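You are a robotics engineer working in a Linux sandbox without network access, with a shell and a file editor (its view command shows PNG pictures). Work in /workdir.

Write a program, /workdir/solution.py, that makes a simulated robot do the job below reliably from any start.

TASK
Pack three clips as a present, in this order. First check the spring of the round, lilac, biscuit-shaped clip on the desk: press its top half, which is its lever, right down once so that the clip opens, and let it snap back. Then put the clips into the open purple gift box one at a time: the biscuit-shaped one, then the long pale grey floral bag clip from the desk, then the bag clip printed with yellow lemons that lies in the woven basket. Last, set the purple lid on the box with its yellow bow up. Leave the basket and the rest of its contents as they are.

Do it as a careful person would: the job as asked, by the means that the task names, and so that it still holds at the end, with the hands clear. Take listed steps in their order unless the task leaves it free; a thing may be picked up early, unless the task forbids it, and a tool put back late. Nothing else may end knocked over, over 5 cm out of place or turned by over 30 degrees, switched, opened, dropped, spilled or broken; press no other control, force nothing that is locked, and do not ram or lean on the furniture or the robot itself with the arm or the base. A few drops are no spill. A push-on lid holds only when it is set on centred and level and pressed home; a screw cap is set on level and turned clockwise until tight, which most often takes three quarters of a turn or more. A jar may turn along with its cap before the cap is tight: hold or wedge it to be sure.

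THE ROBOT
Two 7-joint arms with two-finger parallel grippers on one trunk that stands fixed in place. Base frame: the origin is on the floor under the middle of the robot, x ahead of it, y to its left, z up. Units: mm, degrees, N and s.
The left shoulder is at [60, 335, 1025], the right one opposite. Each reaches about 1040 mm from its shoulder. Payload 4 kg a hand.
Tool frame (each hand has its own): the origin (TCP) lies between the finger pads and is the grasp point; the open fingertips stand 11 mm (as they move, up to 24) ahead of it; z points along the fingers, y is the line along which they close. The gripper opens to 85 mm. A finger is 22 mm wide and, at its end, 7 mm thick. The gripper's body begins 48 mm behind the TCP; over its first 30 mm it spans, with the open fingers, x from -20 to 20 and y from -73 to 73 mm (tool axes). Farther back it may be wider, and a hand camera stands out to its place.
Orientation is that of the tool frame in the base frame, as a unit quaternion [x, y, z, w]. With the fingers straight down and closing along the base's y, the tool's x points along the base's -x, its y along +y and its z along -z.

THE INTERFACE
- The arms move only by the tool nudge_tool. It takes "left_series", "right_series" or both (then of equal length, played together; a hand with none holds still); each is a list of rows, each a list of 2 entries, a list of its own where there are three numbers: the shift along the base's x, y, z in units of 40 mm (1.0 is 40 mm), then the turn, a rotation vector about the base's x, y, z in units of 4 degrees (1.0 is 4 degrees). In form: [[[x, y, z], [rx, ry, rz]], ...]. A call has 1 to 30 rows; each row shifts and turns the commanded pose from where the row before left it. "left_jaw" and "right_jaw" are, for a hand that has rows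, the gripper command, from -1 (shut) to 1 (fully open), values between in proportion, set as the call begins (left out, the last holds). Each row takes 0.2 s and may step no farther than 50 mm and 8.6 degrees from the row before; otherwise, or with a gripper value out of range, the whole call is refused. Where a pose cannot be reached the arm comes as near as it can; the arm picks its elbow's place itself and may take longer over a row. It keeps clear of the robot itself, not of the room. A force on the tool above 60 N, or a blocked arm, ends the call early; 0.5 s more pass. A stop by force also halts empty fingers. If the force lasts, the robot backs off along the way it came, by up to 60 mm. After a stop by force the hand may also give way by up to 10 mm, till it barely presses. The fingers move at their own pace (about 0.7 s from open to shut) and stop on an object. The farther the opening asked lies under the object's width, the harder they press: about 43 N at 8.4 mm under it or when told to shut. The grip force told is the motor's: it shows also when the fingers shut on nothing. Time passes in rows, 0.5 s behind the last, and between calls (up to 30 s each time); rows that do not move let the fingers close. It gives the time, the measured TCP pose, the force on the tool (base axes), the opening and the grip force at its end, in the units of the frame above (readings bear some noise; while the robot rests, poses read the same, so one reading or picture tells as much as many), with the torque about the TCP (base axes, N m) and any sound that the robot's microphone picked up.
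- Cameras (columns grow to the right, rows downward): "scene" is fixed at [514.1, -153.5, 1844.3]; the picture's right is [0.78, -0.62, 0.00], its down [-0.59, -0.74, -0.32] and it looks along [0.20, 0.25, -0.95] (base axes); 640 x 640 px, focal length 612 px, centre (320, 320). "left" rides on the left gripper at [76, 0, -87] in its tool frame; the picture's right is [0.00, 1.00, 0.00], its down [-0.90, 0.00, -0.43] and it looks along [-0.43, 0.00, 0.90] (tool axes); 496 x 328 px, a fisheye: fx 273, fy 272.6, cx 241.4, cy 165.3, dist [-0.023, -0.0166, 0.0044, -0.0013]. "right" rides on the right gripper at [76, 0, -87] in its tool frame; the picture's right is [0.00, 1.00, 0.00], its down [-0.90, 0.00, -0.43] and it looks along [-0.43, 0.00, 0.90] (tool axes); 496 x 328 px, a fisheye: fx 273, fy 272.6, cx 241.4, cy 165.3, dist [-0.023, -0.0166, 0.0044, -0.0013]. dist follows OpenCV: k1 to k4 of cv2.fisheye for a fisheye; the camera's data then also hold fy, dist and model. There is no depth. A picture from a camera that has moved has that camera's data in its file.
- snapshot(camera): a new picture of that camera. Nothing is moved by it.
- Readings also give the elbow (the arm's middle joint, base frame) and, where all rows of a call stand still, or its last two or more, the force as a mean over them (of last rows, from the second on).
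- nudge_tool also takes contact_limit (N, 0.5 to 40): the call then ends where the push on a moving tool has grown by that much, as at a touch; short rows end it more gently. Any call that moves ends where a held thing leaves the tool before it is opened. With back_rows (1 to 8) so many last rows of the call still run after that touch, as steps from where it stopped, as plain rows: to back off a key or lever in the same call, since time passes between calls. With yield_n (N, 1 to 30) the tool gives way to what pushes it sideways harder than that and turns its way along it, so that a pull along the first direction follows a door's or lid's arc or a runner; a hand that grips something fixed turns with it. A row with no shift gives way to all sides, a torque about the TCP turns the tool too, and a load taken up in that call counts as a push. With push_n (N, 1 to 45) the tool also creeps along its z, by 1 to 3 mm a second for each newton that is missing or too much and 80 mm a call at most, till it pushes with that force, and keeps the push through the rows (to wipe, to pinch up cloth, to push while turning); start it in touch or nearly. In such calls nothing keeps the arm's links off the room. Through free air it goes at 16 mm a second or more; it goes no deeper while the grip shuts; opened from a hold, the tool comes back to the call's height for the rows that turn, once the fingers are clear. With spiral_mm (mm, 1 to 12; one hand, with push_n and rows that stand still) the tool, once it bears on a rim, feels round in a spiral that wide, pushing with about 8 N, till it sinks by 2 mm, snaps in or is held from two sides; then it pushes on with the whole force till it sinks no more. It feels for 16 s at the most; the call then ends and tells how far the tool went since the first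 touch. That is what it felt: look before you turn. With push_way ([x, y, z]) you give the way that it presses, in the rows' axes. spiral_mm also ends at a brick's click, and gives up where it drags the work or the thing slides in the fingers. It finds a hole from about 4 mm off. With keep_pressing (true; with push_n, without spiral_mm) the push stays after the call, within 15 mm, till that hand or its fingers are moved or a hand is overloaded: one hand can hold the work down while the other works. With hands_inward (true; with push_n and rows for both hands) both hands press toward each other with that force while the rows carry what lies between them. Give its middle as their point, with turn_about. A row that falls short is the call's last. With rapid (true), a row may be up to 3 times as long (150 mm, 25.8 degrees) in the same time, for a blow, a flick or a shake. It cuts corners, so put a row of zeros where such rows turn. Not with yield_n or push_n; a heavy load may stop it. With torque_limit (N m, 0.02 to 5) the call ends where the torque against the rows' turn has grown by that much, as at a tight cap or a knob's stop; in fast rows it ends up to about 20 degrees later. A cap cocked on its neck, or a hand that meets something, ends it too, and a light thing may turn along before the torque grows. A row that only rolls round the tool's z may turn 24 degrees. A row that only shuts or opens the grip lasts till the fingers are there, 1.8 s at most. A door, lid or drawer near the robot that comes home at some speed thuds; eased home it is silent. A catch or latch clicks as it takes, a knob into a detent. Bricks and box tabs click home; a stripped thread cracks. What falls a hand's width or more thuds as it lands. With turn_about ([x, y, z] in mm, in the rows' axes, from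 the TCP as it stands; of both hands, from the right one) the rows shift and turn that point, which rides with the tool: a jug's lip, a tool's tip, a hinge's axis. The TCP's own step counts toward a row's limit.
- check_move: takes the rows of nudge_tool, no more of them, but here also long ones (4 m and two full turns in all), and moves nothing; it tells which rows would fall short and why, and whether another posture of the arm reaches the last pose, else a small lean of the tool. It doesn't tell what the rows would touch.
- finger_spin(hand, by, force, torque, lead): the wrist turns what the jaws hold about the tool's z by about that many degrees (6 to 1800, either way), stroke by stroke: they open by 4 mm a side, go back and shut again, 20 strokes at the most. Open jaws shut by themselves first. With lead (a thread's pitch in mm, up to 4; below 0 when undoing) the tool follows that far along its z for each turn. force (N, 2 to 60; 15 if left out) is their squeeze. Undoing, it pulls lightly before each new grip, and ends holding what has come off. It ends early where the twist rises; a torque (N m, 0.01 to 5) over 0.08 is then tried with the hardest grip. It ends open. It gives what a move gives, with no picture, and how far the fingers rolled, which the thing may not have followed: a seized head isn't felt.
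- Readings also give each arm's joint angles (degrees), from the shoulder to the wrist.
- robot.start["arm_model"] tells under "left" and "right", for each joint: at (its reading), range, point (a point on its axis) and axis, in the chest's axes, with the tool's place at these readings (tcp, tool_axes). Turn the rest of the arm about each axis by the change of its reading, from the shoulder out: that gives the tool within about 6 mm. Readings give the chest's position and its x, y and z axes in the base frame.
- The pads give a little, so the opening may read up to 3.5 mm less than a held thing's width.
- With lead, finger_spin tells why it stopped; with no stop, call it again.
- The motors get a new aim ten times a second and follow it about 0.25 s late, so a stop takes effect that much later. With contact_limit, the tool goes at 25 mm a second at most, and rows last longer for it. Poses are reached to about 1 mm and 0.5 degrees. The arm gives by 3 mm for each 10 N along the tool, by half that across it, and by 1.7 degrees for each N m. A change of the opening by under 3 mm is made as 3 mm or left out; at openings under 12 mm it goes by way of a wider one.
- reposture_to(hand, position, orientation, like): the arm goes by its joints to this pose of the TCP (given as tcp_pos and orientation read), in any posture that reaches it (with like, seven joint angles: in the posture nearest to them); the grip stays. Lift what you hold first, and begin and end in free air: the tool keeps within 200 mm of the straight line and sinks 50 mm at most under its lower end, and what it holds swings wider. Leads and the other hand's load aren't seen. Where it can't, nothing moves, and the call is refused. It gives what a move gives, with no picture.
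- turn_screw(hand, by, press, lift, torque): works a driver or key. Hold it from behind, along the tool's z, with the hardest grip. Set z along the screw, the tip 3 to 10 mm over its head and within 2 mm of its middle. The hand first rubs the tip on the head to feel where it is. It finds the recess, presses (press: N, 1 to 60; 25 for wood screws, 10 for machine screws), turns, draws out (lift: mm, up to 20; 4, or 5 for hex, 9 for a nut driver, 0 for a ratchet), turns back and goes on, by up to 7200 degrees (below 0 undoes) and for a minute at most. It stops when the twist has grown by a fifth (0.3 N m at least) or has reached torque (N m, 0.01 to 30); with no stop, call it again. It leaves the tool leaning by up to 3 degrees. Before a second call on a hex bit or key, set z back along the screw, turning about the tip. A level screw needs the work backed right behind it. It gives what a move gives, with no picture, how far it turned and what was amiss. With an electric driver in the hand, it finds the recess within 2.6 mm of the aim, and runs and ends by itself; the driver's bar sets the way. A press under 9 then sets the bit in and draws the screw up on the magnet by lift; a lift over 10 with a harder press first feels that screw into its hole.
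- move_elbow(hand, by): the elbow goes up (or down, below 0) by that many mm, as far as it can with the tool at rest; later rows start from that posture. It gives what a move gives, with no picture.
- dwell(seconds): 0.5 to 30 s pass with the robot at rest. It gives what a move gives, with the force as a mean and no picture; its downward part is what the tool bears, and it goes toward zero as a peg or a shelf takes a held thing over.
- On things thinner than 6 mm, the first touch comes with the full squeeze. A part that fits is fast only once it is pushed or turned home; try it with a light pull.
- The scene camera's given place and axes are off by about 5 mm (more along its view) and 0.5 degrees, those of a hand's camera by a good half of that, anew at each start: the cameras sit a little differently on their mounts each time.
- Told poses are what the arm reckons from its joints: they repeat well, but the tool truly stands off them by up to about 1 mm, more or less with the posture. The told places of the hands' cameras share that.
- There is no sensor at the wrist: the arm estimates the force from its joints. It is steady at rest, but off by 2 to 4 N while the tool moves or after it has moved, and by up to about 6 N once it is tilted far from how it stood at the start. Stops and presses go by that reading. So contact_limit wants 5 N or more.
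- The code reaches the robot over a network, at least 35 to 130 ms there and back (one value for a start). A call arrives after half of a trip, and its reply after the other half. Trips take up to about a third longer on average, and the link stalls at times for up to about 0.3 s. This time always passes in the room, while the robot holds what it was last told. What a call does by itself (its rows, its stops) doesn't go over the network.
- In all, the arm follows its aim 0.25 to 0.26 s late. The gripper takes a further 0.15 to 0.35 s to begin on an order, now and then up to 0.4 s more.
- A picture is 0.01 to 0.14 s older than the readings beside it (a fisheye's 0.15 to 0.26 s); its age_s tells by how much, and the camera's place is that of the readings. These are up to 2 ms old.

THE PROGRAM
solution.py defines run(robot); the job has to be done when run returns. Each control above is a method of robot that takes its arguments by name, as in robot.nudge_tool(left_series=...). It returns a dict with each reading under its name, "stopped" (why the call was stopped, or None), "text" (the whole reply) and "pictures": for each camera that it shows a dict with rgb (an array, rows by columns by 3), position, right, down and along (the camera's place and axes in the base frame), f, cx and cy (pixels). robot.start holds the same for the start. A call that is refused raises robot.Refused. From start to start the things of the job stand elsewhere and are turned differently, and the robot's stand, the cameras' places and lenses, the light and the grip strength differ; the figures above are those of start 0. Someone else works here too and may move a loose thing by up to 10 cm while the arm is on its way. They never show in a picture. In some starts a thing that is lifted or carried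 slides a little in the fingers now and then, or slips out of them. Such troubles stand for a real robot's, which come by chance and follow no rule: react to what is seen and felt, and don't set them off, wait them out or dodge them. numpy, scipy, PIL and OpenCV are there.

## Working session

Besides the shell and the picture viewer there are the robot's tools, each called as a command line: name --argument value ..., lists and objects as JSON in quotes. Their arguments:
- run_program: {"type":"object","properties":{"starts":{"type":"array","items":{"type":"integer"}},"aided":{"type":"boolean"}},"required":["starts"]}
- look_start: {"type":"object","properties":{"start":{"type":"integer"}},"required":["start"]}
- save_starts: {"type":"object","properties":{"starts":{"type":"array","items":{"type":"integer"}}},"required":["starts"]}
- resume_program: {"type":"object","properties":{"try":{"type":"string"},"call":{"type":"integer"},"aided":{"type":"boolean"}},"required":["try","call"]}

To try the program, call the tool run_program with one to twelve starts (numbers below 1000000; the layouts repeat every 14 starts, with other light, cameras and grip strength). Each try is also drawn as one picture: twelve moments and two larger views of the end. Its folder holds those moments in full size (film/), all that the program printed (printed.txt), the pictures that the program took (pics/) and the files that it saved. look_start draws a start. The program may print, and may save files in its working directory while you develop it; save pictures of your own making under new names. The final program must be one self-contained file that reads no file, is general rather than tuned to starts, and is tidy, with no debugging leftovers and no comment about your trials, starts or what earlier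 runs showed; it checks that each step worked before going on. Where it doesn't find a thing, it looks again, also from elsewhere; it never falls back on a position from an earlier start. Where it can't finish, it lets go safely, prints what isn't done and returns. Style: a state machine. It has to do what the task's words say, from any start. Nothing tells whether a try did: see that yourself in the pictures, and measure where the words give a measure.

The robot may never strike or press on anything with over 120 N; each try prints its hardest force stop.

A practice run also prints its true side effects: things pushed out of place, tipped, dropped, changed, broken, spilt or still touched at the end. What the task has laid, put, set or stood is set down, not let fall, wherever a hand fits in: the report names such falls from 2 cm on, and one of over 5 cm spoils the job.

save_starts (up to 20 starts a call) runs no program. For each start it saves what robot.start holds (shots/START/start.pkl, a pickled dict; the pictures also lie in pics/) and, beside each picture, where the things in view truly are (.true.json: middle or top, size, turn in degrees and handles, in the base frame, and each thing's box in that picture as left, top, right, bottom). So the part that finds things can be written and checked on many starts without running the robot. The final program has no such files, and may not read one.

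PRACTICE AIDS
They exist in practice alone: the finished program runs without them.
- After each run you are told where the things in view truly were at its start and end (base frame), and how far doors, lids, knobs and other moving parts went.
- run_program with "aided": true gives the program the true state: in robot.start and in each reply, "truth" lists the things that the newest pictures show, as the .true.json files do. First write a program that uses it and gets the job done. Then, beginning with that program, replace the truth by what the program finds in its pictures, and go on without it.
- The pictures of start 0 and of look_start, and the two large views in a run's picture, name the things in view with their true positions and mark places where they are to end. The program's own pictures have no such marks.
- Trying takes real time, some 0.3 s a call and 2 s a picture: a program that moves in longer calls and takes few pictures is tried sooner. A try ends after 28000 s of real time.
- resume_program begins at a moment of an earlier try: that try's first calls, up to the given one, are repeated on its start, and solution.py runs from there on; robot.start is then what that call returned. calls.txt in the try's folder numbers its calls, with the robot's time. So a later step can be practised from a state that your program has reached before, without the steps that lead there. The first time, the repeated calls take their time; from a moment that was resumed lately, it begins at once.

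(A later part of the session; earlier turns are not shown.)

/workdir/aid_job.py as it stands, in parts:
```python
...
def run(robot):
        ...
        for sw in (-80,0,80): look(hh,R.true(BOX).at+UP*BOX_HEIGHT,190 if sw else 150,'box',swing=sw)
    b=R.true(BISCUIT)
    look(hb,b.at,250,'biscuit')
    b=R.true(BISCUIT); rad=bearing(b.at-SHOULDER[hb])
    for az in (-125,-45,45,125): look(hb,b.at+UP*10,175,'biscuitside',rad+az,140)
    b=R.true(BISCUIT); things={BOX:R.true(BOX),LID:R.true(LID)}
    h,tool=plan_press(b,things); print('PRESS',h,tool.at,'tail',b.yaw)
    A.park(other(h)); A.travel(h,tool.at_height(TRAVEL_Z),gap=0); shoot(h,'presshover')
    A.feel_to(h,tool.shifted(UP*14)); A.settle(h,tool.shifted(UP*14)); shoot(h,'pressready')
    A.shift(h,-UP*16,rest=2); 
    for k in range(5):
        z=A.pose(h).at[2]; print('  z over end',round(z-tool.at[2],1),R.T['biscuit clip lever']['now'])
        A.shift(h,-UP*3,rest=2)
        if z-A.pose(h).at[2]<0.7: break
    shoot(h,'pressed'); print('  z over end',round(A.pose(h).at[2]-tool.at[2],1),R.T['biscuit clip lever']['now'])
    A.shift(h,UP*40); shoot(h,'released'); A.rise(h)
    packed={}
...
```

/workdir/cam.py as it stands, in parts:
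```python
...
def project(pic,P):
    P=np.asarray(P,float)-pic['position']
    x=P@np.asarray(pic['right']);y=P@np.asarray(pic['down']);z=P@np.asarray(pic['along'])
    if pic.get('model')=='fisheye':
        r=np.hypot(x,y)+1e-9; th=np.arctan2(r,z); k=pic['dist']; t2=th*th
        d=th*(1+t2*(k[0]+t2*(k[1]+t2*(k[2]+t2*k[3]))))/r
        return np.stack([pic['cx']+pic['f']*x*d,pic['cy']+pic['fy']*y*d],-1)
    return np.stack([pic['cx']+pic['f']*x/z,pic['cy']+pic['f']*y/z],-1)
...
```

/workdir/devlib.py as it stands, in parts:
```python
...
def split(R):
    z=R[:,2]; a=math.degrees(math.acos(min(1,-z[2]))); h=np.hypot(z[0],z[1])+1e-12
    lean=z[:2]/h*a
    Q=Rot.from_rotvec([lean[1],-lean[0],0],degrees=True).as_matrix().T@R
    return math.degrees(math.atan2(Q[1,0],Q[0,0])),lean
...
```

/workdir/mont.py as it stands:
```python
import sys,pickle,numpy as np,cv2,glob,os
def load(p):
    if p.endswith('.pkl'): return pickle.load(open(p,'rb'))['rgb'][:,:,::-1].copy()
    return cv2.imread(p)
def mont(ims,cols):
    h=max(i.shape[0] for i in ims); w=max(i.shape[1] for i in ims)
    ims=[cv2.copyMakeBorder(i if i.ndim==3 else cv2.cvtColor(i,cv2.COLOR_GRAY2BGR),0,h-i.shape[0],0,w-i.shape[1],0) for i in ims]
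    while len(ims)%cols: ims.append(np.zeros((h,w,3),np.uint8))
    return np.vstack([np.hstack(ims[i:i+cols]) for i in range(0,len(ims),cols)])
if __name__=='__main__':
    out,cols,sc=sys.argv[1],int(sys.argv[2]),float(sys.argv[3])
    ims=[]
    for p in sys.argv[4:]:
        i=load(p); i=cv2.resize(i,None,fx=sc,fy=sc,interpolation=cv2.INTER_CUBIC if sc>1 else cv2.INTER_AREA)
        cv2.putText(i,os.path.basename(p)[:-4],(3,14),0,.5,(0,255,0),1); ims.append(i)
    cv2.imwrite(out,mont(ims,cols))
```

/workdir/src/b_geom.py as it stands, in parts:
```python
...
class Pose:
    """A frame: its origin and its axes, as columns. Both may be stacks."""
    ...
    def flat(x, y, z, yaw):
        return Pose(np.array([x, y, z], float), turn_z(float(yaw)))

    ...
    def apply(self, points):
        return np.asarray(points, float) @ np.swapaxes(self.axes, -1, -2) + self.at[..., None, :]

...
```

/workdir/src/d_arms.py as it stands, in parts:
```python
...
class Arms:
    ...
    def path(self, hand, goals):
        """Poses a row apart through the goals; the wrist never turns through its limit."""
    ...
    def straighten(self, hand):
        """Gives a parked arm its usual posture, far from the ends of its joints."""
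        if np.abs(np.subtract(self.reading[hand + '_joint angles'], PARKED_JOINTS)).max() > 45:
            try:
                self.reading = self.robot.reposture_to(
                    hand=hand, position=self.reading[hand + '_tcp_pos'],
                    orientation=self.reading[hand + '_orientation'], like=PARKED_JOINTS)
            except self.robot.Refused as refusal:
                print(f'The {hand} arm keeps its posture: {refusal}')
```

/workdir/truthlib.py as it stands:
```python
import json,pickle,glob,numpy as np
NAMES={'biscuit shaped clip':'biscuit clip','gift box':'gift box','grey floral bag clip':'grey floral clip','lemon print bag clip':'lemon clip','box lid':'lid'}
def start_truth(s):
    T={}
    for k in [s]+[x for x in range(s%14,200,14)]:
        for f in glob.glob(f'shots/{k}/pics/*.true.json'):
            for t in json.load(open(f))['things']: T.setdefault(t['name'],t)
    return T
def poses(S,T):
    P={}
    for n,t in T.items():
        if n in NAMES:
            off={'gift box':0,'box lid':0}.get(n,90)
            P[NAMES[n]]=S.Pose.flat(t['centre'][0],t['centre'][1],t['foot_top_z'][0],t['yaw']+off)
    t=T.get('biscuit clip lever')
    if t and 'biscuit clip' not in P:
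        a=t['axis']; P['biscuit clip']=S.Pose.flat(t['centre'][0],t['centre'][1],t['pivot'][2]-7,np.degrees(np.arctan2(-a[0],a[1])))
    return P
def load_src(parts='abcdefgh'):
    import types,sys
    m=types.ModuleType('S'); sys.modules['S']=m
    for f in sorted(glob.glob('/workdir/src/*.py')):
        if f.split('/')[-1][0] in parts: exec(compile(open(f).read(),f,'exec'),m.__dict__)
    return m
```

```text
------------------------------------------------------------------------------------------------------------------------------------------------------------------------------------------------------------------------------------------------------------------------------------------------------------------------------------------------------------------------------------------------------------------------------------------------------------------------------------------------------------------------------------------------------------------------------------------------------------------------------------------------------------------------------------------------------------------------------------------------------------------------------------------------------------------------------------------------------------------------------------------------------------------------------------------------------------------------------------------------------------------------------------------------------------------------------------------------------------------------------------------------------------------------------------------------------------------------------------------------------------------------------------------------------------------------------------------------------------------------------------------------------------------------------------------------------------------------------------------------------------------------------------------------------------

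start 12: the program ran to its end; ended at 249 s after 162 calls; force stops 0; side effects: none; picture: runs/008_start12/film.png
truly, at the start (base frame, mm): biscuit clip lever middle [733.0, -20.0, 770.0], turned to -0.0 degrees (shut 0.0, open 16.0); gift box middle [600.0, -64.0, 808.0], turned -123.0 degrees; grey floral bag clip middle [785.0, -194.0, 765.0], turned 64.0 degrees; lemon print bag clip middle [880.0, 283.0, 775.0], turned -69.0 degrees; box lid middle [766.0, -425.0, 786.0], turned 160.0 degrees
truly, at the end (base frame, mm): biscuit clip lever middle [579.0, -73.0, 774.0], turned to -0.0 degrees (shut 0.0, open 16.0); gift box middle [600.0, -65.0, 808.0], turned -123.0 degrees; lemon print bag clip middle [619.0, -106.0, 776.0], turned 132.0 degrees; box lid middle [601.0, -66.0, 857.0], turned -123.0 degrees
truly, parts that move: biscuit clip lever turns from 0 (shut) to 16 (open) degrees: -0 at the start, -0 to 16 on the way, -0 at the end; grey floral bag clip lever turns from 0 (shut) to 20 (open) degrees: -0 at the start, -0 to -0 on the way, -0 at the end; lemon print bag clip lever turns from 0 (shut) to 20 (open) degrees: -0 at the start, -0 to -0 on the way, -0 at the end; label maker power key slides from 0 (shut) to 2 (open) mm: -0 at the start, -0 to -0 on the way, -0 at the end; label maker print key slides from 0 (shut) to 2 (open) mm: -0 at the start, -0 to -0 on the way, -0 at the end; label maker space key slides from 0 (shut) to 2 (open) mm: -0 at the start, -0 to -0 on the way, -0 at the end; label maker delete key slides from 0 (shut) to 2 (open) mm: -0 at the start, -0 to -0 on the way, -0 at the end; label maker letter Z key slides from 0 (shut) to 2 (open) mm: -0 at the start, -0 to -0 on the way, -0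 at the end
.2, -66.2, 923.1] h63 l5 F[-0.2, 0.6, -1.7] g18.0/18.3 q[67, 7, 66, 33]  
  in hand over lid [-3.3  1.  31.9] yaw 174.4 tilt 1 z [864.0, 918.0] True
  CAP lid in box frame [  2.5   1.6 131. ] yaw 0.0 tilt 1 box [600.0, -64.0, 808.0]
    240.1 r n2 [599.7, -65.1, 888.2] h63 l5 F[0.7, 0.9, 1.0] g18.0/18.2 q[70, 8, 62, 32] CL ["stopped in row 2 (right hand): the force on the tool changed by as much as was asked; the commanded pose now lies on the row's line, as far along as the tool got"]
  CAP left 1.3 [ 0.3  1.4 97. ] tilt 0 box [600.0, -65.0, 808.0]
  in hand on lid [-2.9  1.3 31.1] yaw 174.3 tilt 0 z [831.0, 883.0] True
    242.3 r n6 [599.7, -65.1, 888.2] h63 l5 F[1.1, 1.0, -0.2] g40.0/0.0 q[70, 8, 61, 32]  
    244.0 r n2 [599.0, -65.8, 931.9] h63 l5 F[0.8, 0.9, -0.3] g40.0/0.1 q[66, 7, 68, 32]  
    245.7 r n3 [575.9, -109.4, 957.3] h60 l15 F[-0.8, 1.9, 0.9] g85.1/0.1 q[83, 1, 54, 39]  
    248.4 r n10 [400.3, -419.0, 1030.7] h-0 l0 F[0.4, 2.3, -1.5] g85.1/0.1 q[102, 0, 71, 15]  
---------------------------------------------------------------------------------------------------------------------------------------------------------------------------------------------------------------------------------------------------------------------------------------------------------------------------------------------------------------------------------------------------------------------------------------------------------------------------------------------------------------------------------------------------------------------------------------------------------------------------------------------------------------------------------------------------------------------------------------------------------------------------------------------------------------------------------------------------------------------------------------------------------------------------------------------------------------------------------------------------------------------------------------------------------------------------------------------------------------------------------------------------------------------------------------------------------------------------------------------------------------------------------------------------------------------------------------------------------------------------------------------------------------------------------------------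---------------------------------------------------------------------------------------------------------------

start 13: the program crashed; ended at 91 s after 57 calls; force stops 0; side effects: none; picture: runs/008_start13/film.png
truly, at the start (base frame, mm): biscuit clip lever middle [480.0, 102.0, 770.0], turned to -0.0 degrees (shut 0.0, open 16.0); biscuit shaped clip middle [480.0, 103.0, 764.0], turned 166.0 degrees; gift box middle [504.0, -31.0, 808.0], turned -65.0 degrees; grey floral bag clip middle [735.0, -217.0, 765.0], turned 38.0 degrees; lemon print bag clip middle [780.0, 233.0, 775.0], turned -69.0 degrees; box lid middle [500.0, -275.0, 786.0], turned 39.0 degrees; grey floral bag clip lever middle [736.0, -219.0, 772.0], turned to -0.0 degrees (shut 0.0, open 20.0)
truly, at the end (base frame, mm): biscuit shaped clip middle [474.0, -15.0, 773.0], turned -113.0 degrees; gift box middle [504.0, -31.0, 808.0], turned -65.0 degrees; grey floral bag clip middle [735.0, -217.0, 765.0], turned 38.0 degrees; lemon print bag clip middle [780.0, 233.0, 775.0], turned -69.0 degrees; box lid middle [500.0, -275.0, 786.0], turned 39.0 degrees; grey floral bag clip lever middle [736.0, -219.0, 772.0], turned to -0.0 degrees (shut 0.0, open 20.0); long marker cap middle [771.0, 132.0, 775.0], turned 83.0 degrees; lilac crystal pen middle [805.0, 148.0, 774.0], turned 85.0 degrees; white pencil middle [825.0, 137.0, 774.0], turned 83.0 degrees; lemon print bag clip lever middle [778.0, 232.0, 781.0], turned to -0.0 degrees (shut 0.0, open 20.0)
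truly, parts that move: biscuit clip lever turns from 0 (shut) to 16 (open) degrees: -0 at the start, -0 to 16 on the way, -0 at the end; grey floral bag clip lever turns from 0 (shut) to 20 (open) degrees: -0 at the start, -0 to -0 on the way, -0 at the end; lemon print bag clip lever turns from 0 (shut) to 20 (open) degrees: -0 at the start, -0 to -0 on the way, -0 at the end; correction tape supply reel turns from 0 (shut) to 360 (open) degrees: -0 at the start, -0 to -0 on the way, -0 at the end
[474.6, 79.7, 828.1] h-84 l0 F[-0.4, -0.1, -0.6] g0.0/27.8 q[96, 4, 45, 49]  
    61.8 l n3 [474.7, 79.5, 916.0] h-84 l0 F[-1.1, 0.3, -0.4] g0.0/28.4 q[90, 4, 59, 50]  
    63.5 l n5 [479.9, 153.5, 895.3] h-90 l15 F[0.2, 0.5, 0.3] g84.8/0.1 q[103, -10, 46, 81]  
PICK biscuit clip left [481.2 107.7 786.5] rel 0 lean [ -0. -15.   0.] gap 54 cost 1.5
    67.0 l n4 [481.5, 107.9, 915.3] h-104 l15 F[-0.4, 1.9, -0.3] g54.1/0.1 q[95, -6, 54, 86]  
    71.9 l n4 [480.8, 108.3, 816.9] h-104 l15 F[-0.6, 0.8, 0.4] g54.1/0.1 q[101, -5, 39, 88] CL 
    73.0 l n2 [481.6, 107.2, 816.1] h-104 l15 F[1.4, -0.3, 0.1] g54.1/0.0 q[101, -5, 39, 87]  
    74.9 l n2 [481.0, 107.8, 786.5] h-104 l15 F[0.4, 0.7, -1.4] g54.1/0.0 q[102, -4, 35, 88] CL 
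  left -0.0
    77.4 l n6 [481.2, 107.8, 787.0] h-104 l15 F[0.5, 0.8, -1.5] g41.3/34.7 q[102, -4, 35, 88]  
  in hand shut biscuit clip [-2.1  0.2 23.2] yaw -0.3 tilt 0 z [760.0, 768.0] True
    78.4 l n2 [480.9, 108.0, 811.7] h-104 l15 F[-0.1, 0.1, -1.1] g41.3/34.5 q[101, -4, 38, 88]  
    79.7 l n4 [480.8, 107.9, 914.6] h-104 l15 F[-0.1, 1.4, 0.4] g41.3/34.4 q[95, -7, 54, 86]  
  in hand lifted biscuit clip [-2.  -0.2 22.9] yaw -0.3 tilt 0 z [888.0, 896.0] True
  planned [-1.2  0.  23. ] yaw 0.0 tilt 0.1
    82.9 l n12 [519.9, -38.1, 924.5] h-20 l15 F[0.0, 1.6, 0.6] g30.1/0.1 q[84, -4, 48, -17]  ['heard: thud', 'stopped in row 12 (left hand): the held thing left the tool; the commanded pose is now the measured one']
SETBACK the left hand was stopped: stopped in row 12 (left hand): the held thing left the tool; the commanded pose is now the measured one
    85.0 l n6 [519.8, -38.0, 924.5] h-20 l15 F[-0.2, 1.7, 0.2] g39.2/0.0 q[85, -4, 48, -17]  
    87.9 l n12 [399.9, 418.5, 1029.8] h0 l0 F[0.6, 0.5, -0.2] g39.2/0.1 q[102, -4, 71, 19]  
  now {'name': 'biscuit shaped clip', 'centre': [474.0, -15.0, 773.0], 'size': [41.0, 41.0, 8.0], 'yaw': -113.0, 'tilt': 173, 'foot_top_z': [766.0, 779.0]}
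    91.1 l n12 [422.3, -15.3, 899.4] h-0 l15 F[0.0, -0.2, -0.8] g85.1/0.0 q[100, 9, 42, -55]  
Traceback (most recent call last):
  File "solution.py", line 682, in run
    g=plan_transfer(n,pose,things,box,packed); h=g.hand
                                                 ^^^^^^
AttributeError: 'NoneType' object has no attribute 'hand'

start 28: the program ran to its end; ended at 243 s after 162 calls; force stops 0; side effects: none; picture: runs/008_start28/film.png
truly, at the start (base frame, mm): biscuit clip lever middle [608.0, 132.0, 770.0], turned to -0.0 degrees (shut 0.0, open 16.0); biscuit shaped clip middle [609.0, 132.0, 764.0], turned 114.0 degrees; gift box middle [681.0, -85.0, 808.0], turned 3.0 degrees; grey floral bag clip middle [889.0, -149.0, 765.0], turned 102.0 degrees; lemon print bag clip middle [880.0, 333.0, 775.0], turned -69.0 degrees; box lid middle [667.0, -306.0, 786.0], turned -77.0 degrees
truly, at the end (base frame, mm): biscuit clip lever middle [698.0, -102.0, 774.0], turned to -0.0 degrees (shut 0.0, open 16.0); gift box middle [680.0, -85.0, 808.0], turned 3.0 degrees; box lid middle [680.0, -85.0, 857.0], turned 3.0 degrees
truly, parts that move: biscuit clip lever turns from 0 (shut) to 16 (open) degrees: -0 at the start, -0 to -0 on the way, -0 at the end; grey floral bag clip lever turns from 0 (shut) to 20 (open) degrees: -0 at the start, -0 to -0 on the way, -0 at the end; label maker power key slides from 0 (shut) to 2 (open) mm: -0 at the start, -0 to -0 on the way, -0 at the end; top right drawer cabinet drawer slides from 0 (shut) to 315 (open) mm: 0 at the start, 0 to 0 on the way, 0 at the end; label maker print key slides from 0 (shut) to 2 (open) mm: -0 at the start, -0 to -0 on the way, -0 at the end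; label maker space key slides from 0 (shut) to 2 (open) mm: -0 at the start, -0 to -0 on the way, -0 at the end; label maker delete key slides from 0 (shut) to 2 (open) mm: -0 at the start, -0 to -0 on the way, -0 at the end; embosser lever turns from -22 (shut) to 2 (open) degrees: -22 at the start, -22 to -22 on the way, -22 at the end
, -83.9, 921.3] h10 l0 F[0.4, -2.4, 1.0] g18.0/23.5 q[36, 18, 87, -18]  
  in hand over lid [-0.9  1.8 31.3] yaw -6.9 tilt 1 z [863.0, 918.0] True
  CAP lid in box frame [  0.9  -1.1 130. ] yaw 0.0 tilt 1 box [680.0, -85.0, 808.0]
    234.4 r n2 [680.5, -84.0, 887.5] h10 l0 F[1.0, 0.0, 1.5] g18.0/23.9 q[41, 17, 81, -19] CL ["stopped in row 2 (right hand): the force on the tool changed by as much as was asked; the commanded pose now lies on the row's line, as far along as the tool got"]
  CAP left 2.1 [ 0.  0. 97.] tilt 0 box [680.0, -85.0, 808.0]
  in hand on lid [-0.7  1.  30.5] yaw -6.9 tilt 0 z [831.0, 883.0] True
    236.8 r n6 [680.6, -84.0, 887.5] h10 l0 F[1.1, 0.2, 1.2] g40.0/0.1 q[41, 17, 81, -19]  
    238.5 r n2 [680.5, -83.6, 931.2] h10 l0 F[2.4, -1.2, 0.4] g40.0/0.1 q[35, 17, 88, -18]  
    240.0 r n3 [631.0, -98.7, 957.6] h15 l15 F[0.1, -1.3, 0.6] g85.2/0.0 q[75, 20, 56, -21]  
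    242.7 r n10 [399.6, -418.9, 1030.1] h-0 l0 F[0.7, -1.3, 0.2] g85.2/0.0 q[101, 2, 71, 12]  
------------------------------------------------------------------------------------------------------------------------------------------------------------------------------------------------------------------------------------------------------------------------------------------------------------------------------------------------------------------------------------------------------------------------------------------------------------------------------------------------------------------------------------------------------------------------------------------------------------------------------------------------------------------------------------------------------------------------------------------------------------------------------------------------------------------------------------------------------------------------------------------------------------------------------------------------------------------------------------------------------------------------------------------------------------------------------------------------------------------------------------------------------------------------------------------------------------------------------------------------------------------------------------------------------------------------------------------------------------------------------------------------------------------------------------------------------------------------------------------------------------------------------------------------------------

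start 29: the program ran to its end; ended at 233 s after 146 calls; force stops 0; side effects: none; picture: runs/008_start29/film.png
truly, at the start (base frame, mm): biscuit clip lever middle [618.0, 125.0, 770.0], turned to -0.0 degrees (shut 0.0, open 16.0); gift box middle [495.0, 35.0, 808.0], turned -7.0 degrees; grey floral bag clip middle [776.0, -86.0, 765.0], turned -163.0 degrees; lemon print bag clip middle [780.0, 333.0, 775.0], turned -69.0 degrees; box lid middle [571.0, -292.0, 786.0], turned -166.0 degrees
truly, at the end (base frame, mm): biscuit clip lever middle [478.0, 21.0, 774.0], turned to -0.0 degrees (shut 0.0, open 16.0); gift box middle [496.0, 35.0, 808.0], turned -8.0 degrees; grey floral bag clip middle [519.0, 51.0, 778.0], turned -55.0 degrees; lemon print bag clip middle [474.0, 55.0, 784.0], turned -132.0 degrees; box lid middle [497.0, 36.0, 857.0], turned 172.0 degrees; floral pocket mirror middle [741.0, 455.0, 765.0], turned -130.0 degrees; lemon print bag clip lever middle [470.0, 57.0, 789.0], turned to -0.0 degrees (shut 0.0, open 20.0)
truly, parts that move: biscuit clip lever turns from 0 (shut) to 16 (open) degrees: -0 at the start, -0 to 16 on the way, -0 at the end; grey floral bag clip lever turns from 0 (shut) to 20 (open) degrees: -0 at the start, -0 to -0 on the way, -0 at the end; lemon print bag clip lever turns from 0 (shut) to 20 (open) degrees: -0 at the start, -0 to -0 on the way, -0 at the end; label maker power key slides from 0 (shut) to 2 (open) mm: -0 at the start, -0 to -0 on the way, -0 at the end; label maker print key slides from 0 (shut) to 2 (open) mm: -0 at the start, -0 to -0 on the way, -0 at the end; label maker space key slides from 0 (shut) to 2 (open) mm: -0 at the start, -0 to -0 on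 the way, -0 at the end; label maker letter Z key slides from 0 (shut) to 2 (open) mm: -0 at the start, -0 to -0 on the way, -0 at the end; label maker letter X key slides from 0 (shut) to 2 (open) mm: -0 at the start, -0 to -0 on the way, -0 at the end
 [496.7, 36.1, 921.9] h-2 l0 F[0.0, 0.8, 0.4] g18.1/20.1 q[70, 7, 70, -47]  
  in hand over lid [-0.7  0.1 30.9] yaw 175.2 tilt 1 z [864.0, 918.0] True
  CAP lid in box frame [  0.9   1.1 131. ] yaw 0.0 tilt 1 box [495.0, 35.0, 808.0]
    224.9 r n2 [497.6, 35.5, 887.4] h-3 l0 F[1.9, 0.3, 2.5] g18.1/19.7 q[72, 8, 65, -48] CL ["stopped in row 2 (right hand): the force on the tool changed by as much as was asked; the commanded pose now lies on the row's line, as far along as the tool got"]
  CAP left 1.5 [ 0.9  1.1 97. ] tilt 0 box [496.0, 35.0, 808.0]
  in hand on lid [-0.8 -0.6 30.4] yaw 174.6 tilt 0 z [831.0, 883.0] True
    227.2 r n6 [497.6, 35.6, 887.5] h-3 l0 F[2.4, 0.9, 0.6] g40.0/0.0 q[72, 8, 65, -48]  
    228.2 r n2 [497.4, 35.3, 933.4] h-3 l0 F[1.9, -1.3, 0.9] g40.0/0.1 q[68, 7, 71, -47]  
    229.9 r n3 [446.4, 36.6, 956.4] h0 l15 F[0.3, -1.2, 0.1] g85.3/0.0 q[89, 17, 55, -60]  
    233.2 r n12 [399.8, -419.7, 1029.7] h0 l0 F[-0.5, -0.1, 1.9] g85.3/0.1 q[102, -1, 71, 17]  
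------------------------------------------------------------------------------------------------------------------------------------------------------------------------------------------------------------------------------------------------------------------------------------------------------------------------------------------------------------------------------------------------------------------------------------------------------------------------------------------------------------------------------------------------------------------------------------------------------------------------------------------------------------------------------------------------------------------------------------------------------------------------------------------------------------------------------------------------------------------------------------------------------------------------------------------------------------------------------------------------------------------------------------------------------------------------------------------------------------------------------------------------------------------------------------------------------------------------------------------------------------------------------------------------------------------------------------------------------------------------------------------------------------------------------------------------------------------------------------------------------------------------------------------------------------
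```

```bash
cd /workdir; for s in 2 3 4 5 6 7 9 10 12 13 28 29; do echo == $s; grep -E "SETBACK|  now|no view|REPOSTURE|z over|out of reach|held thing" runs/008_start$s/printed.txt | cut -c1-190 | tr '\n' ';' | sed 's/  */ /g'; echo; grep -E "^PICK|  left|packed" runs/008_start$s/printed.txt | cut -c1-120 | sed 's/\[[^]]*\] rel/rel/; s/box \[.*//; s/packed \[[^]]*\]/pk/; s/\([0-9]\)\.[0-9]\{4,\}/\1/g; s/ clip//; s/PICK/\n  /' | tr '\n' ' ' | sed 's/  */ /g'; echo; done
```

```text
== 2
 z over end 1.3 12.4; z over end -0.0 16.0; z over end -0.1 16.0;
 biscuit left rel -150 lean [ -0. -15. 0.] gap 54 cost 3.3 left -0.5 left 1.0 pk 55 0 grey floral right rel 159 lean [ -4.1 -25. 0. ] gap 47.3 cost 7.9 left 0.6 left -0.1 pk -78.0 0 lemon left rel -23 lean [ 6.1 -19.9 0. ] gap 47.3 cost 16.5 left 0.2 left 1.8 pk 8.0 17 lid right rel 5 lean [ 0. -5. 0.] gap 44 cost 0.5 left -0.4 
== 3
 z over end 0.4 13.1; z over end -0.8 16.0; z over end -1.2 16.0;
 biscuit right rel 0 lean [ 0. -15. 0.] gap 54 cost 1.5 left -0.2 left -0.3 pk -40 0 grey floral left rel 0 lean [ -0. -25. 0.] gap 43.0 cost 1.3 left -0.9 left -0.6 pk 29 0 lemon left rel -22 lean [-0. -5. 0.] gap 47.3 cost 5.4 left 0.3 left 0.6 pk -21.0 13 lid right rel 5 lean [0. 0. 0.] gap 44 cost 0.0 left 0.2 
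== 4
 z over end 1.2 10.7; z over end -0.8 16.0; z over end -1.0 16.0;
 biscuit left rel -180 lean [ -0. -15. 0.] gap 54 cost 1.5 left -0.2 left -0.3 pk 93 0 grey floral right rel -180 lean [ -0. -15. 0.] gap 43.0 cost 2.4 left 0.1 left 1.5 pk 179.0 0 lemon left rel -23 lean [ 6.1 -14.9 0. ] gap 47.3 cost 10.4 left -0.0 left 1.2 pk 18.0 7 lid right rel 5 lean [0. 0. 0.] gap 44 cost 0.0 left -1.3 
== 5
 z over end 0.9 14.5; z over end 0.1 16.0; z over end 0.1 16.0;
 biscuit left rel 0 lean [ -0. -15. 0.] gap 54 cost 1.5 left -0.2 left -0.2 pk -38 0 grey floral right rel 0 lean [ 0. -20. 0.] gap 44.0 cost 0.3 left 0.1 left -0.3 pk 55.0 0 lemon left rel -23 lean [ 6.1 -14.9 0. ] gap 47.3 cost 10.4 left 0.3 left 0.3 pk -114 7 lid right rel -175 lean [0. 0. 0.] gap 44 cost 0.0 left 0.1 
== 6
REPOSTURE clock: 11.7; z over end 1.1 12.5; z over end -0.1 16.0; z over end -0.3 16.0;REPOSTURE clock: 75.8;
 biscuit right rel 0 lean [ -0. -25. 0.] gap 54 cost 0.5 left 0.4 left 0.3 pk 118 0 grey floral right rel 12 lean [ -2.1 -35. 0. ] gap 39.65 cost 18.8 left 0.2 left -0.4 pk -65.0 0 lemon left rel -25 lean [ 12.4 -24.6 0. ] gap 47.3 cost 19.0 left 0.8 left 0.7 pk -36.0 14 lid right rel -175 lean [0. 0. 0.] gap 44 cost 0.0 left -0.1 
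== 7
 z over end -0.2 16.0; z over end -0.4 16.0;SETBACK empty; now {'name': 'grey floral bag clip', 'centre': [611.0, -204.0, 765.0], 'size': [34.0, 75.0, 11.0], 'yaw': -94.0, 'tilt': 0, 'foot_top_z': [760.0, 771.0]};
 biscuit left rel 0 lean [ 0. -25. 0.] gap 54 cost 0.5 left 0.0 left -0.1 pk -54 0 grey floral left rel 0 lean [ -0. -20. 0.] gap 44.0 cost 0.2 left 0.0 grey floral right rel 0 lean [ -0. -10. 0.] gap 44.0 cost 1.2 left 0.6 left -0.7 pk 40 0 lemon left rel 0 lean [ 4. -5. 0.] gap 44.0 cost 7.0 left 0.0 left -0.4 pk -145.0 7 lid right rel 5 lean [0. 0. 0.] gap 44 cost 0.0 left -0.2 
== 9
 z over end -0.0 14.8; z over end -0.7 16.0; z over end -1.0 16.0; 87.8 l n22 [561.6, -114.6, 925.3] h23 l14 F[1.2, 3.7, -2.1] g31.9/0.0 q[46, -5, 77, -65] ['heard: thud', 'stopped in row 21 (left hand): the held thing left the tool; the commanded pose;SETBACK the left hand was stopped: stopped in row 21 (left hand): the held thing left the tool; the commanded pose is now the measured one; now {'name': 'biscuit shaped clip', 'centre': [565.0, -97.0, 768.0], 'size': [41.0, 41.0, 8.0], 'yaw': -90.0, 'tilt': 0, 'foot_top_z': [764.0, 772.0]};
 biscuit left rel 0 lean [ 0. -15. 0.] gap 54 cost 1.5 left -0.3 g=plan_transfer(n,pose,things,box,packed); h=g.hand 
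== 10
 z over end 0.4 13.9; z over end -0.0 16.0;
 biscuit right rel 0 lean [ -0. -25. 0.] gap 54 cost 0.5 left 0.0 left -0.5 pk 51 0 grey floral right rel 11 lean [ -0. -20. 0.] gap 45.65 cost 2.6 left 0.3 left -0.4 pk 144.0 0 lemon left rel -25 lean [ 12.4 -24.6 0. ] gap 47.3 cost 19.0 left 0.4 left 0.1 pk -105 16 lid right rel 5 lean [0. 0. 0.] gap 44 cost 0.0 left -0.3 
== 12
REPOSTURE clock: 21.4;no view biscuitside;no view biscuitside; z over end 1.3 10.0; z over end -0.3 16.0; z over end -0.4 16.0; 89.7 l n4 [580.2, -68.1, 901.1] h-169 l16 F[-0.4, 1.1, 1.8] g29.9/0.0 q[19, 10, 102, 131] CL ['heard: thud', 'stopped in row 1 (left hand): the held thing left the tool; the commanded po;REPOSTURE clock: 137.9; 200.1 r n12 [768.0, -363.6, 951.4] h3 l4 F[0.7, 0.9, -2.5] g9.9/0.0 q[17, 2, 95, 5] ['heard: thud', 'stopped in row 4 (right hand): the held thing left the tool; the commanded pose is n;SETBACK the right hand was stopped: stopped in row 4 (right hand): the held thing left the tool; the commanded pose is now the measured one; now {'name': 'box lid', 'centre': [777.0, -422.0, 786.0], 'size': [139.0, 139.0, 52.0], 'yaw': 160.0, 'tilt': 0, 'foot_top_z': [760.0, 812.0]};
 biscuit left rel 45 lean [ -0. -25. 0.] gap 54 cost 3.2 left 0.1 left 105.5 pk 147 0 grey floral right rel 180 lean [ 0. -15. 0.] gap 44.0 cost 0.7 left -0.4 left 0.3 pk 99.0 0 lemon left rel -25 lean [ 12.4 -24.6 0. ] gap 47.3 cost 19.0 left -0.7 left -0.4 pk -138 12 lid right rel -175 lean [0. 0. 0.] gap 44 cost 0.0 left -0.1 lid right rel -175 lean [ 0. -5. 0.] gap 44 cost 0.5 left 0.0 
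== 13
 z over end 0.4 16.0; z over end 0.2 16.0; 82.9 l n12 [519.9, -38.1, 924.5] h-20 l15 F[0.0, 1.6, 0.6] g30.1/0.1 q[84, -4, 48, -17] ['heard: thud', 'stopped in row 12 (left hand): the held thing left the tool; the commanded pose ;SETBACK the left hand was stopped: stopped in row 12 (left hand): the held thing left the tool; the commanded pose is now the measured one; now {'name': 'biscuit shaped clip', 'centre': [474.0, -15.0, 773.0], 'size': [41.0, 41.0, 8.0], 'yaw': -113.0, 'tilt': 173, 'foot_top_z': [766.0, 779.0]};
 biscuit left rel 0 lean [ -0. -15. 0.] gap 54 cost 1.5 left -0.0 g=plan_transfer(n,pose,things,box,packed); h=g.hand 
== 28
 z over end -1.8 -0.0; z over end -5.1 -0.0; z over end -8.2 -0.0; z over end -10.4 -0.0; z over end -10.4 -0.0;
 biscuit left rel 0 lean [ -0. -25. 0.] gap 54 cost 0.5 left -0.3 left 1.6 pk -41 0 grey floral right rel -180 lean [ 0. -20. 0.] gap 44.0 cost 0.2 left -0.8 left -0.6 pk -136.0 0 lemon left rel -25 lean [ 12.4 -24.6 0. ] gap 47.3 cost 19.0 left -0.5 left -0.2 pk -122 7 lid right rel 5 lean [0. 0. 0.] gap 44 cost 0.0 left 0.3 
== 29
 z over end 0.5 13.7; z over end -0.4 16.0; z over end -0.5 16.0;
 biscuit left rel 180 lean [ 0. -15. 0.] gap 54 cost 1.5 left -0.2 left -0.1 pk 38 0 grey floral left rel 0 lean [ -0. -30. 0.] gap 43.0 cost 1.8 left 0.6 left 0.6 pk 37.0 14 lemon left rel -22 lean [-0. -5. 0.] gap 47.3 cost 5.4 left -0.3 left 3.4 pk -42.0 24 lid right rel -175 lean [0. 0. 0.] gap 44 cost 0.0 left 0.1 
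```

```bash
cd /workdir && python3 mont.py tmp/a.png 4 0.9 runs/00[78]_*/p*_lemonhover.pkl runs/008_start2/p*_lemon.pkl runs/008_start6/p*_lemon.pkl runs/008_start10/p*_lemon.pkl; python3 mont.py tmp/b.png 4 0.9 runs/00[78]_*/p*_greyhover.pkl;
```

```text
(no output)
```

View /workdir/tmp/a.png

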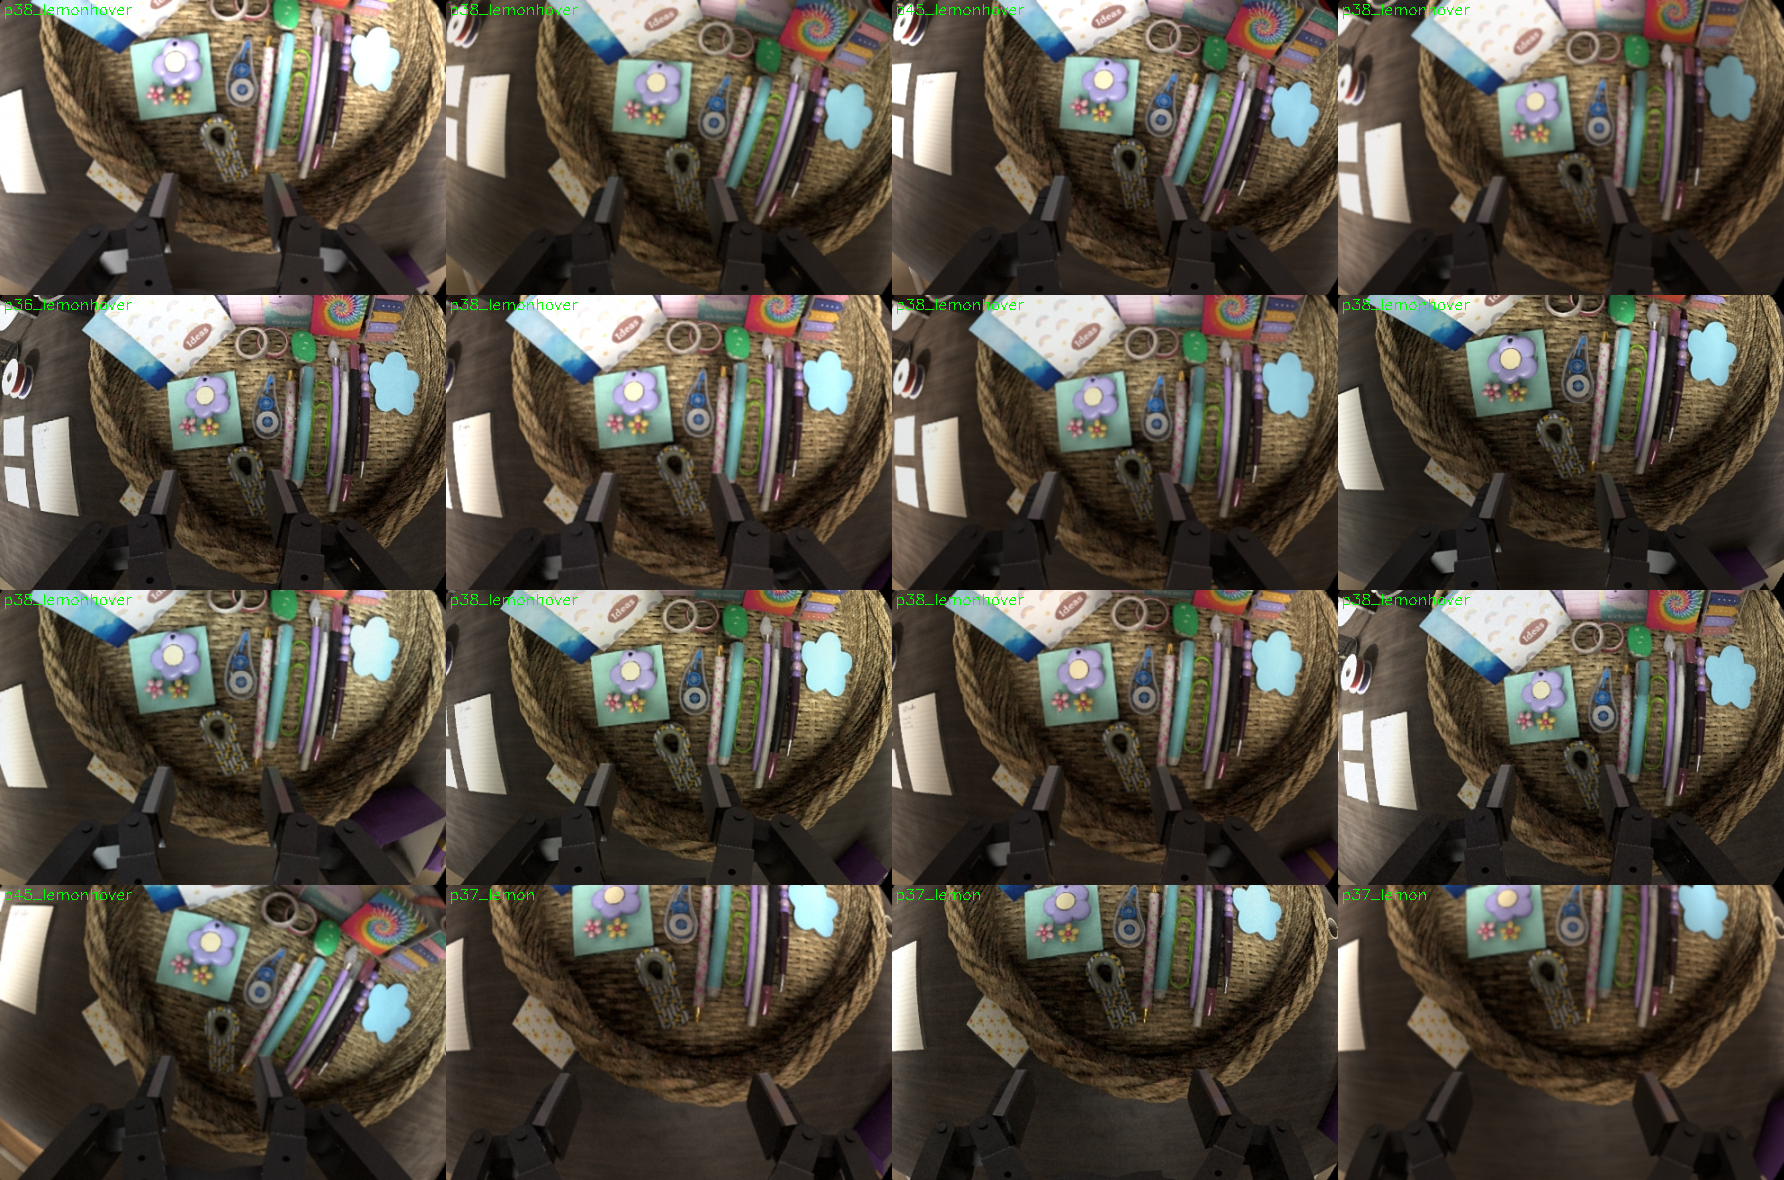

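View /workdir/tmp/b.png

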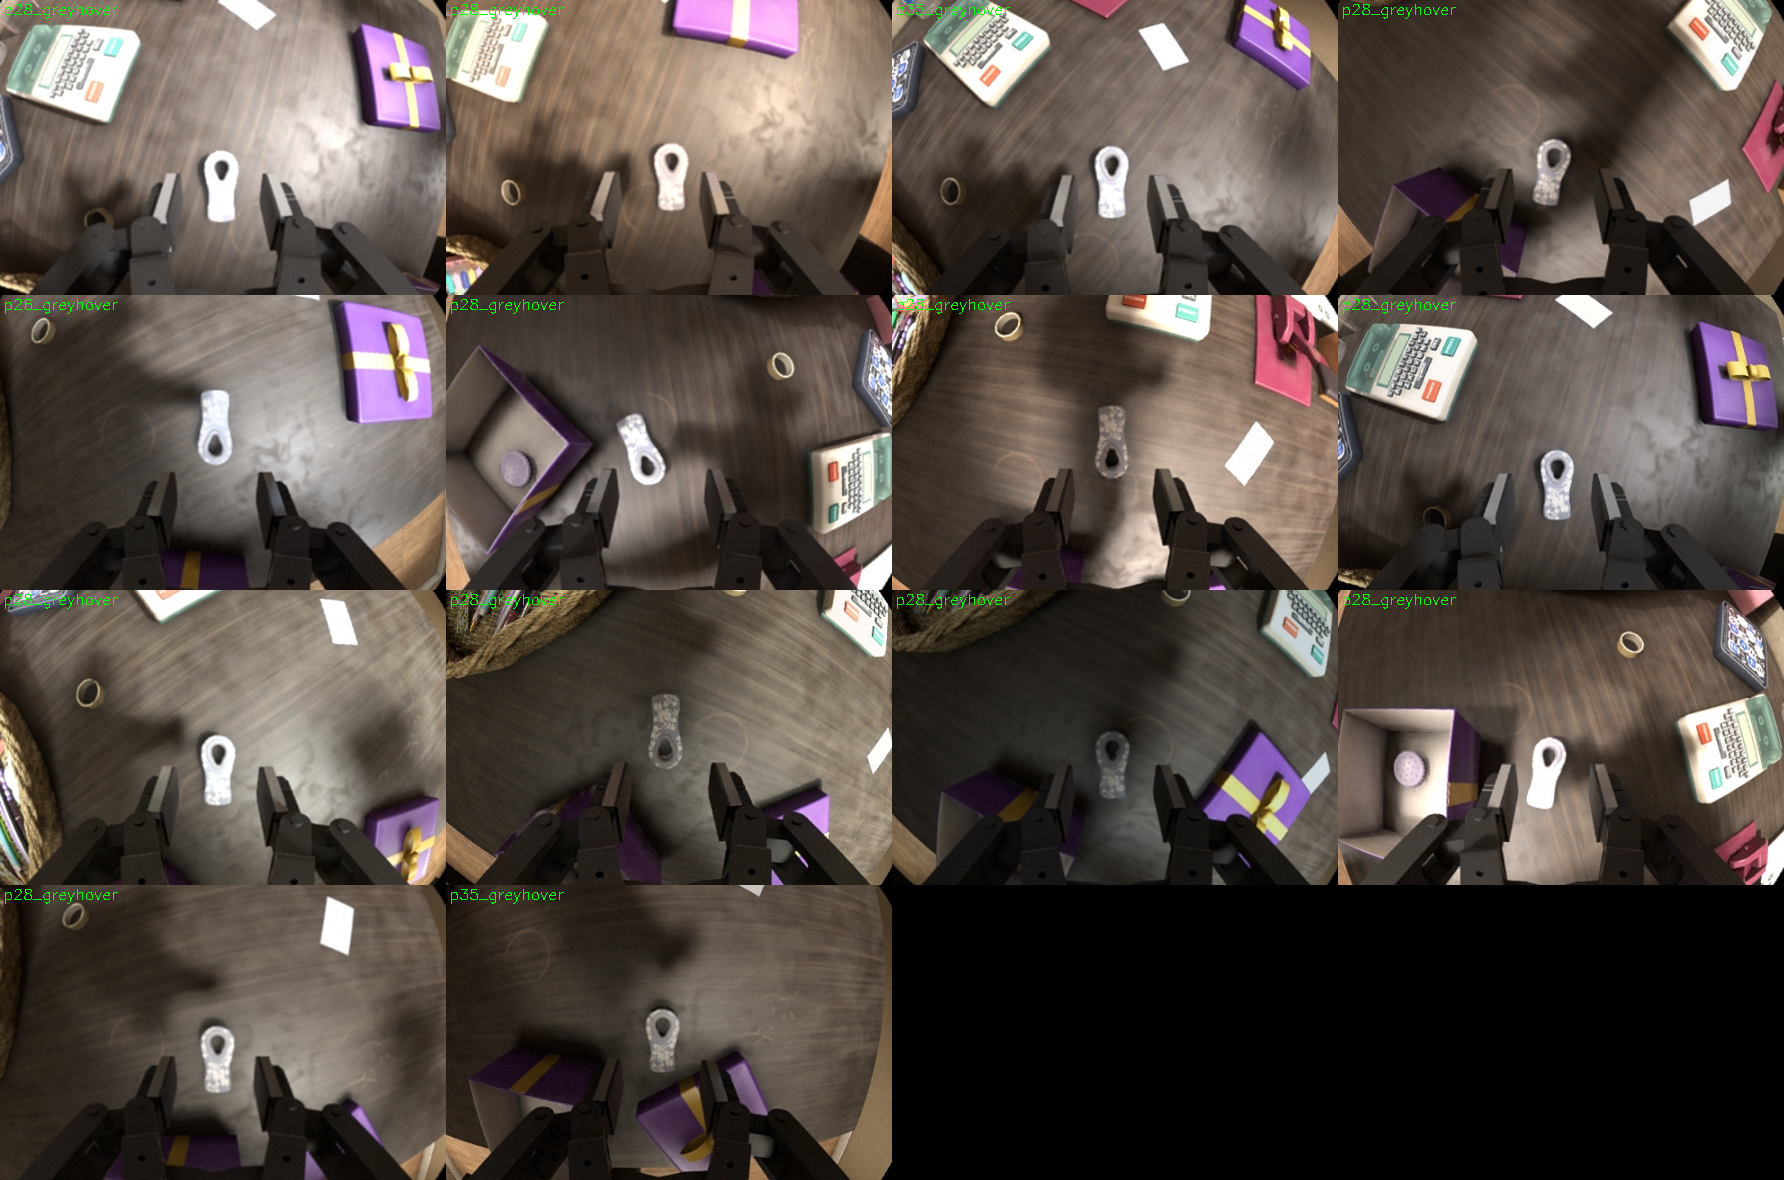

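```bash
cd /workdir && cat > data.py <<'E'
import pickle,glob,os,numpy as np
from truthlib import NAMES
KEY={v:k for k,v in NAMES.items()}
def runs(pat='00[6-8]_*'): return [r for r in sorted(glob.glob('/workdir/runs/'+pat)) if len(glob.glob(r+'/p*.pkl'))>5]
def pics(run,tags=None):
    out=[]
    for f in sorted(glob.glob(run+'/p[0-9]*.pkl'),key=lambda f:int(os.path.basename(f)[1:].split('_')[0])):
        tag=os.path.basename(f)[:-4].split('_',1)[1]
        if tags is None or tag in tags:
            p=pickle.load(open(f,'rb')); p['file']=f; p['id']=os.path.basename(run).replace('start','')+'/'+os.path.basename(f)[:-4]; out.append(p)
    return out
def true(S,p,name):
    T=p['truth']
    if name==S.BISCUIT:
        t=T['biscuit clip lever']; a=t['axis']
        return S.Pose.flat(t['pivot'][0],t['pivot'][1],t['pivot'][2]-7,np.degrees(np.arctan2(-a[0],a[1])))
    t=T[KEY[name]]; h={S.LID:26,S.BOX:48}.get(name,5.5)
    z=t['foot_top_z'][0] if t['tilt']==0 else t['centre'][2]-h
    return S.Pose.flat(t['centre'][0],t['centre'][1],z,t['yaw']+(0 if name in(S.BOX,S.LID) else 90))
E
python3 - <<'E'
import cv2,numpy as np
from data import *; from cam import *; from mont import mont; from truthlib import load_src
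S=load_src('abc'); ims=[]
for r in runs()[1:16:3]:
    for p in pics(r,('biscuitside','pressready','pressed'))[-6:]:
        b=true(S,p,S.BISCUIT); uv=project(p,b.at+[0,0,10]); d=np.linalg.norm(b.at-p['position']); h=int(32*273/d)
        i=cv2.getRectSubPix(p['rgb'][:,:,::-1].copy(),(2*h,2*h),tuple(uv.astype(float))); s=280/(2*h); i=cv2.resize(i,(280,280),interpolation=cv2.INTER_CUBIC)
        i=(255*np.clip(i/np.percentile(i,99.5),0,1)**.8).astype(np.uint8)
        t=(project(p,b.apply([27,0,14])[0])-uv)*s+140; cv2.circle(i,tuple(t.astype(int)),3,(0,255,0),-1); cv2.putText(i,p['id'],(2,12),0,.4,(0,255,0))
        ims.append(i)
    while len(ims)%6: ims.append(np.zeros((280,280,3),np.uint8))
cv2.imwrite('tmp/a.png',mont(ims,6))
E
grep -n "thud" runs/008_*/printed.txt | cut -c1-40,100-200 | head -30
```

```text
runs/008_start10/printed.txt:23:    57.4.5 q[19, -14, 86, -122]  ['heard: thud']
runs/008_start12/printed.txt:40:    58.6.3 q[21, 31, 85, -13]  ['heard: thud']
runs/008_start12/printed.txt:63:    89.7.9/0.0 q[19, 10, 102, 131] CL ['heard: thud', 'stopped in row 1 (left hand): the held thing left the 
runs/008_start12/printed.txt:156:    2009/0.0 q[17, 2, 95, 5]  ['heard: thud', 'stopped in row 4 (right hand): the held thing left the tool; 
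runs/008_start13/printed.txt:18:    58.34.8 q[98, 4, 41, 49]  ['heard: thud']
runs/008_start13/printed.txt:37:    82.91/0.1 q[84, -4, 48, -17]  ['heard: thud', 'stopped in row 12 (left hand): the held thing left the too
runs/008_start2/printed.txt:18:    58.6 8.5 q[44, 20, 72, 65]  ['heard: thud']
runs/008_start29/printed.txt:20:    58.1/19.4 q[70, -22, 59, -134]  ['heard: thud']
runs/008_start3/printed.txt:21:    62.5 /26.6 q[101, 18, 40, 110]  ['heard: thud']
runs/008_start4/printed.txt:20:    60.8 29.7 q[65, 18, 60, 19]  ['heard: thud']
runs/008_start5/printed.txt:20:    58.5 2 q[52, -8, 67, -54]  ['heard: thud']
runs/008_start6/printed.txt:39:    61.3 5.8 q[52, -6, 67, -146]  ['heard: thud']
runs/008_start7/printed.txt:19:    62.1 20.6 q[103, 26, 41, 122]  ['heard: thud']
runs/008_start9/printed.txt:19:    59.0 3 q[72, 0, 55, 28]  ['heard: thud']
runs/008_start9/printed.txt:40:    87.8 9/0.0 q[46, -5, 77, -65]  ['heard: thud', 'stopped in row 21 (left hand): the held thing left the too
```

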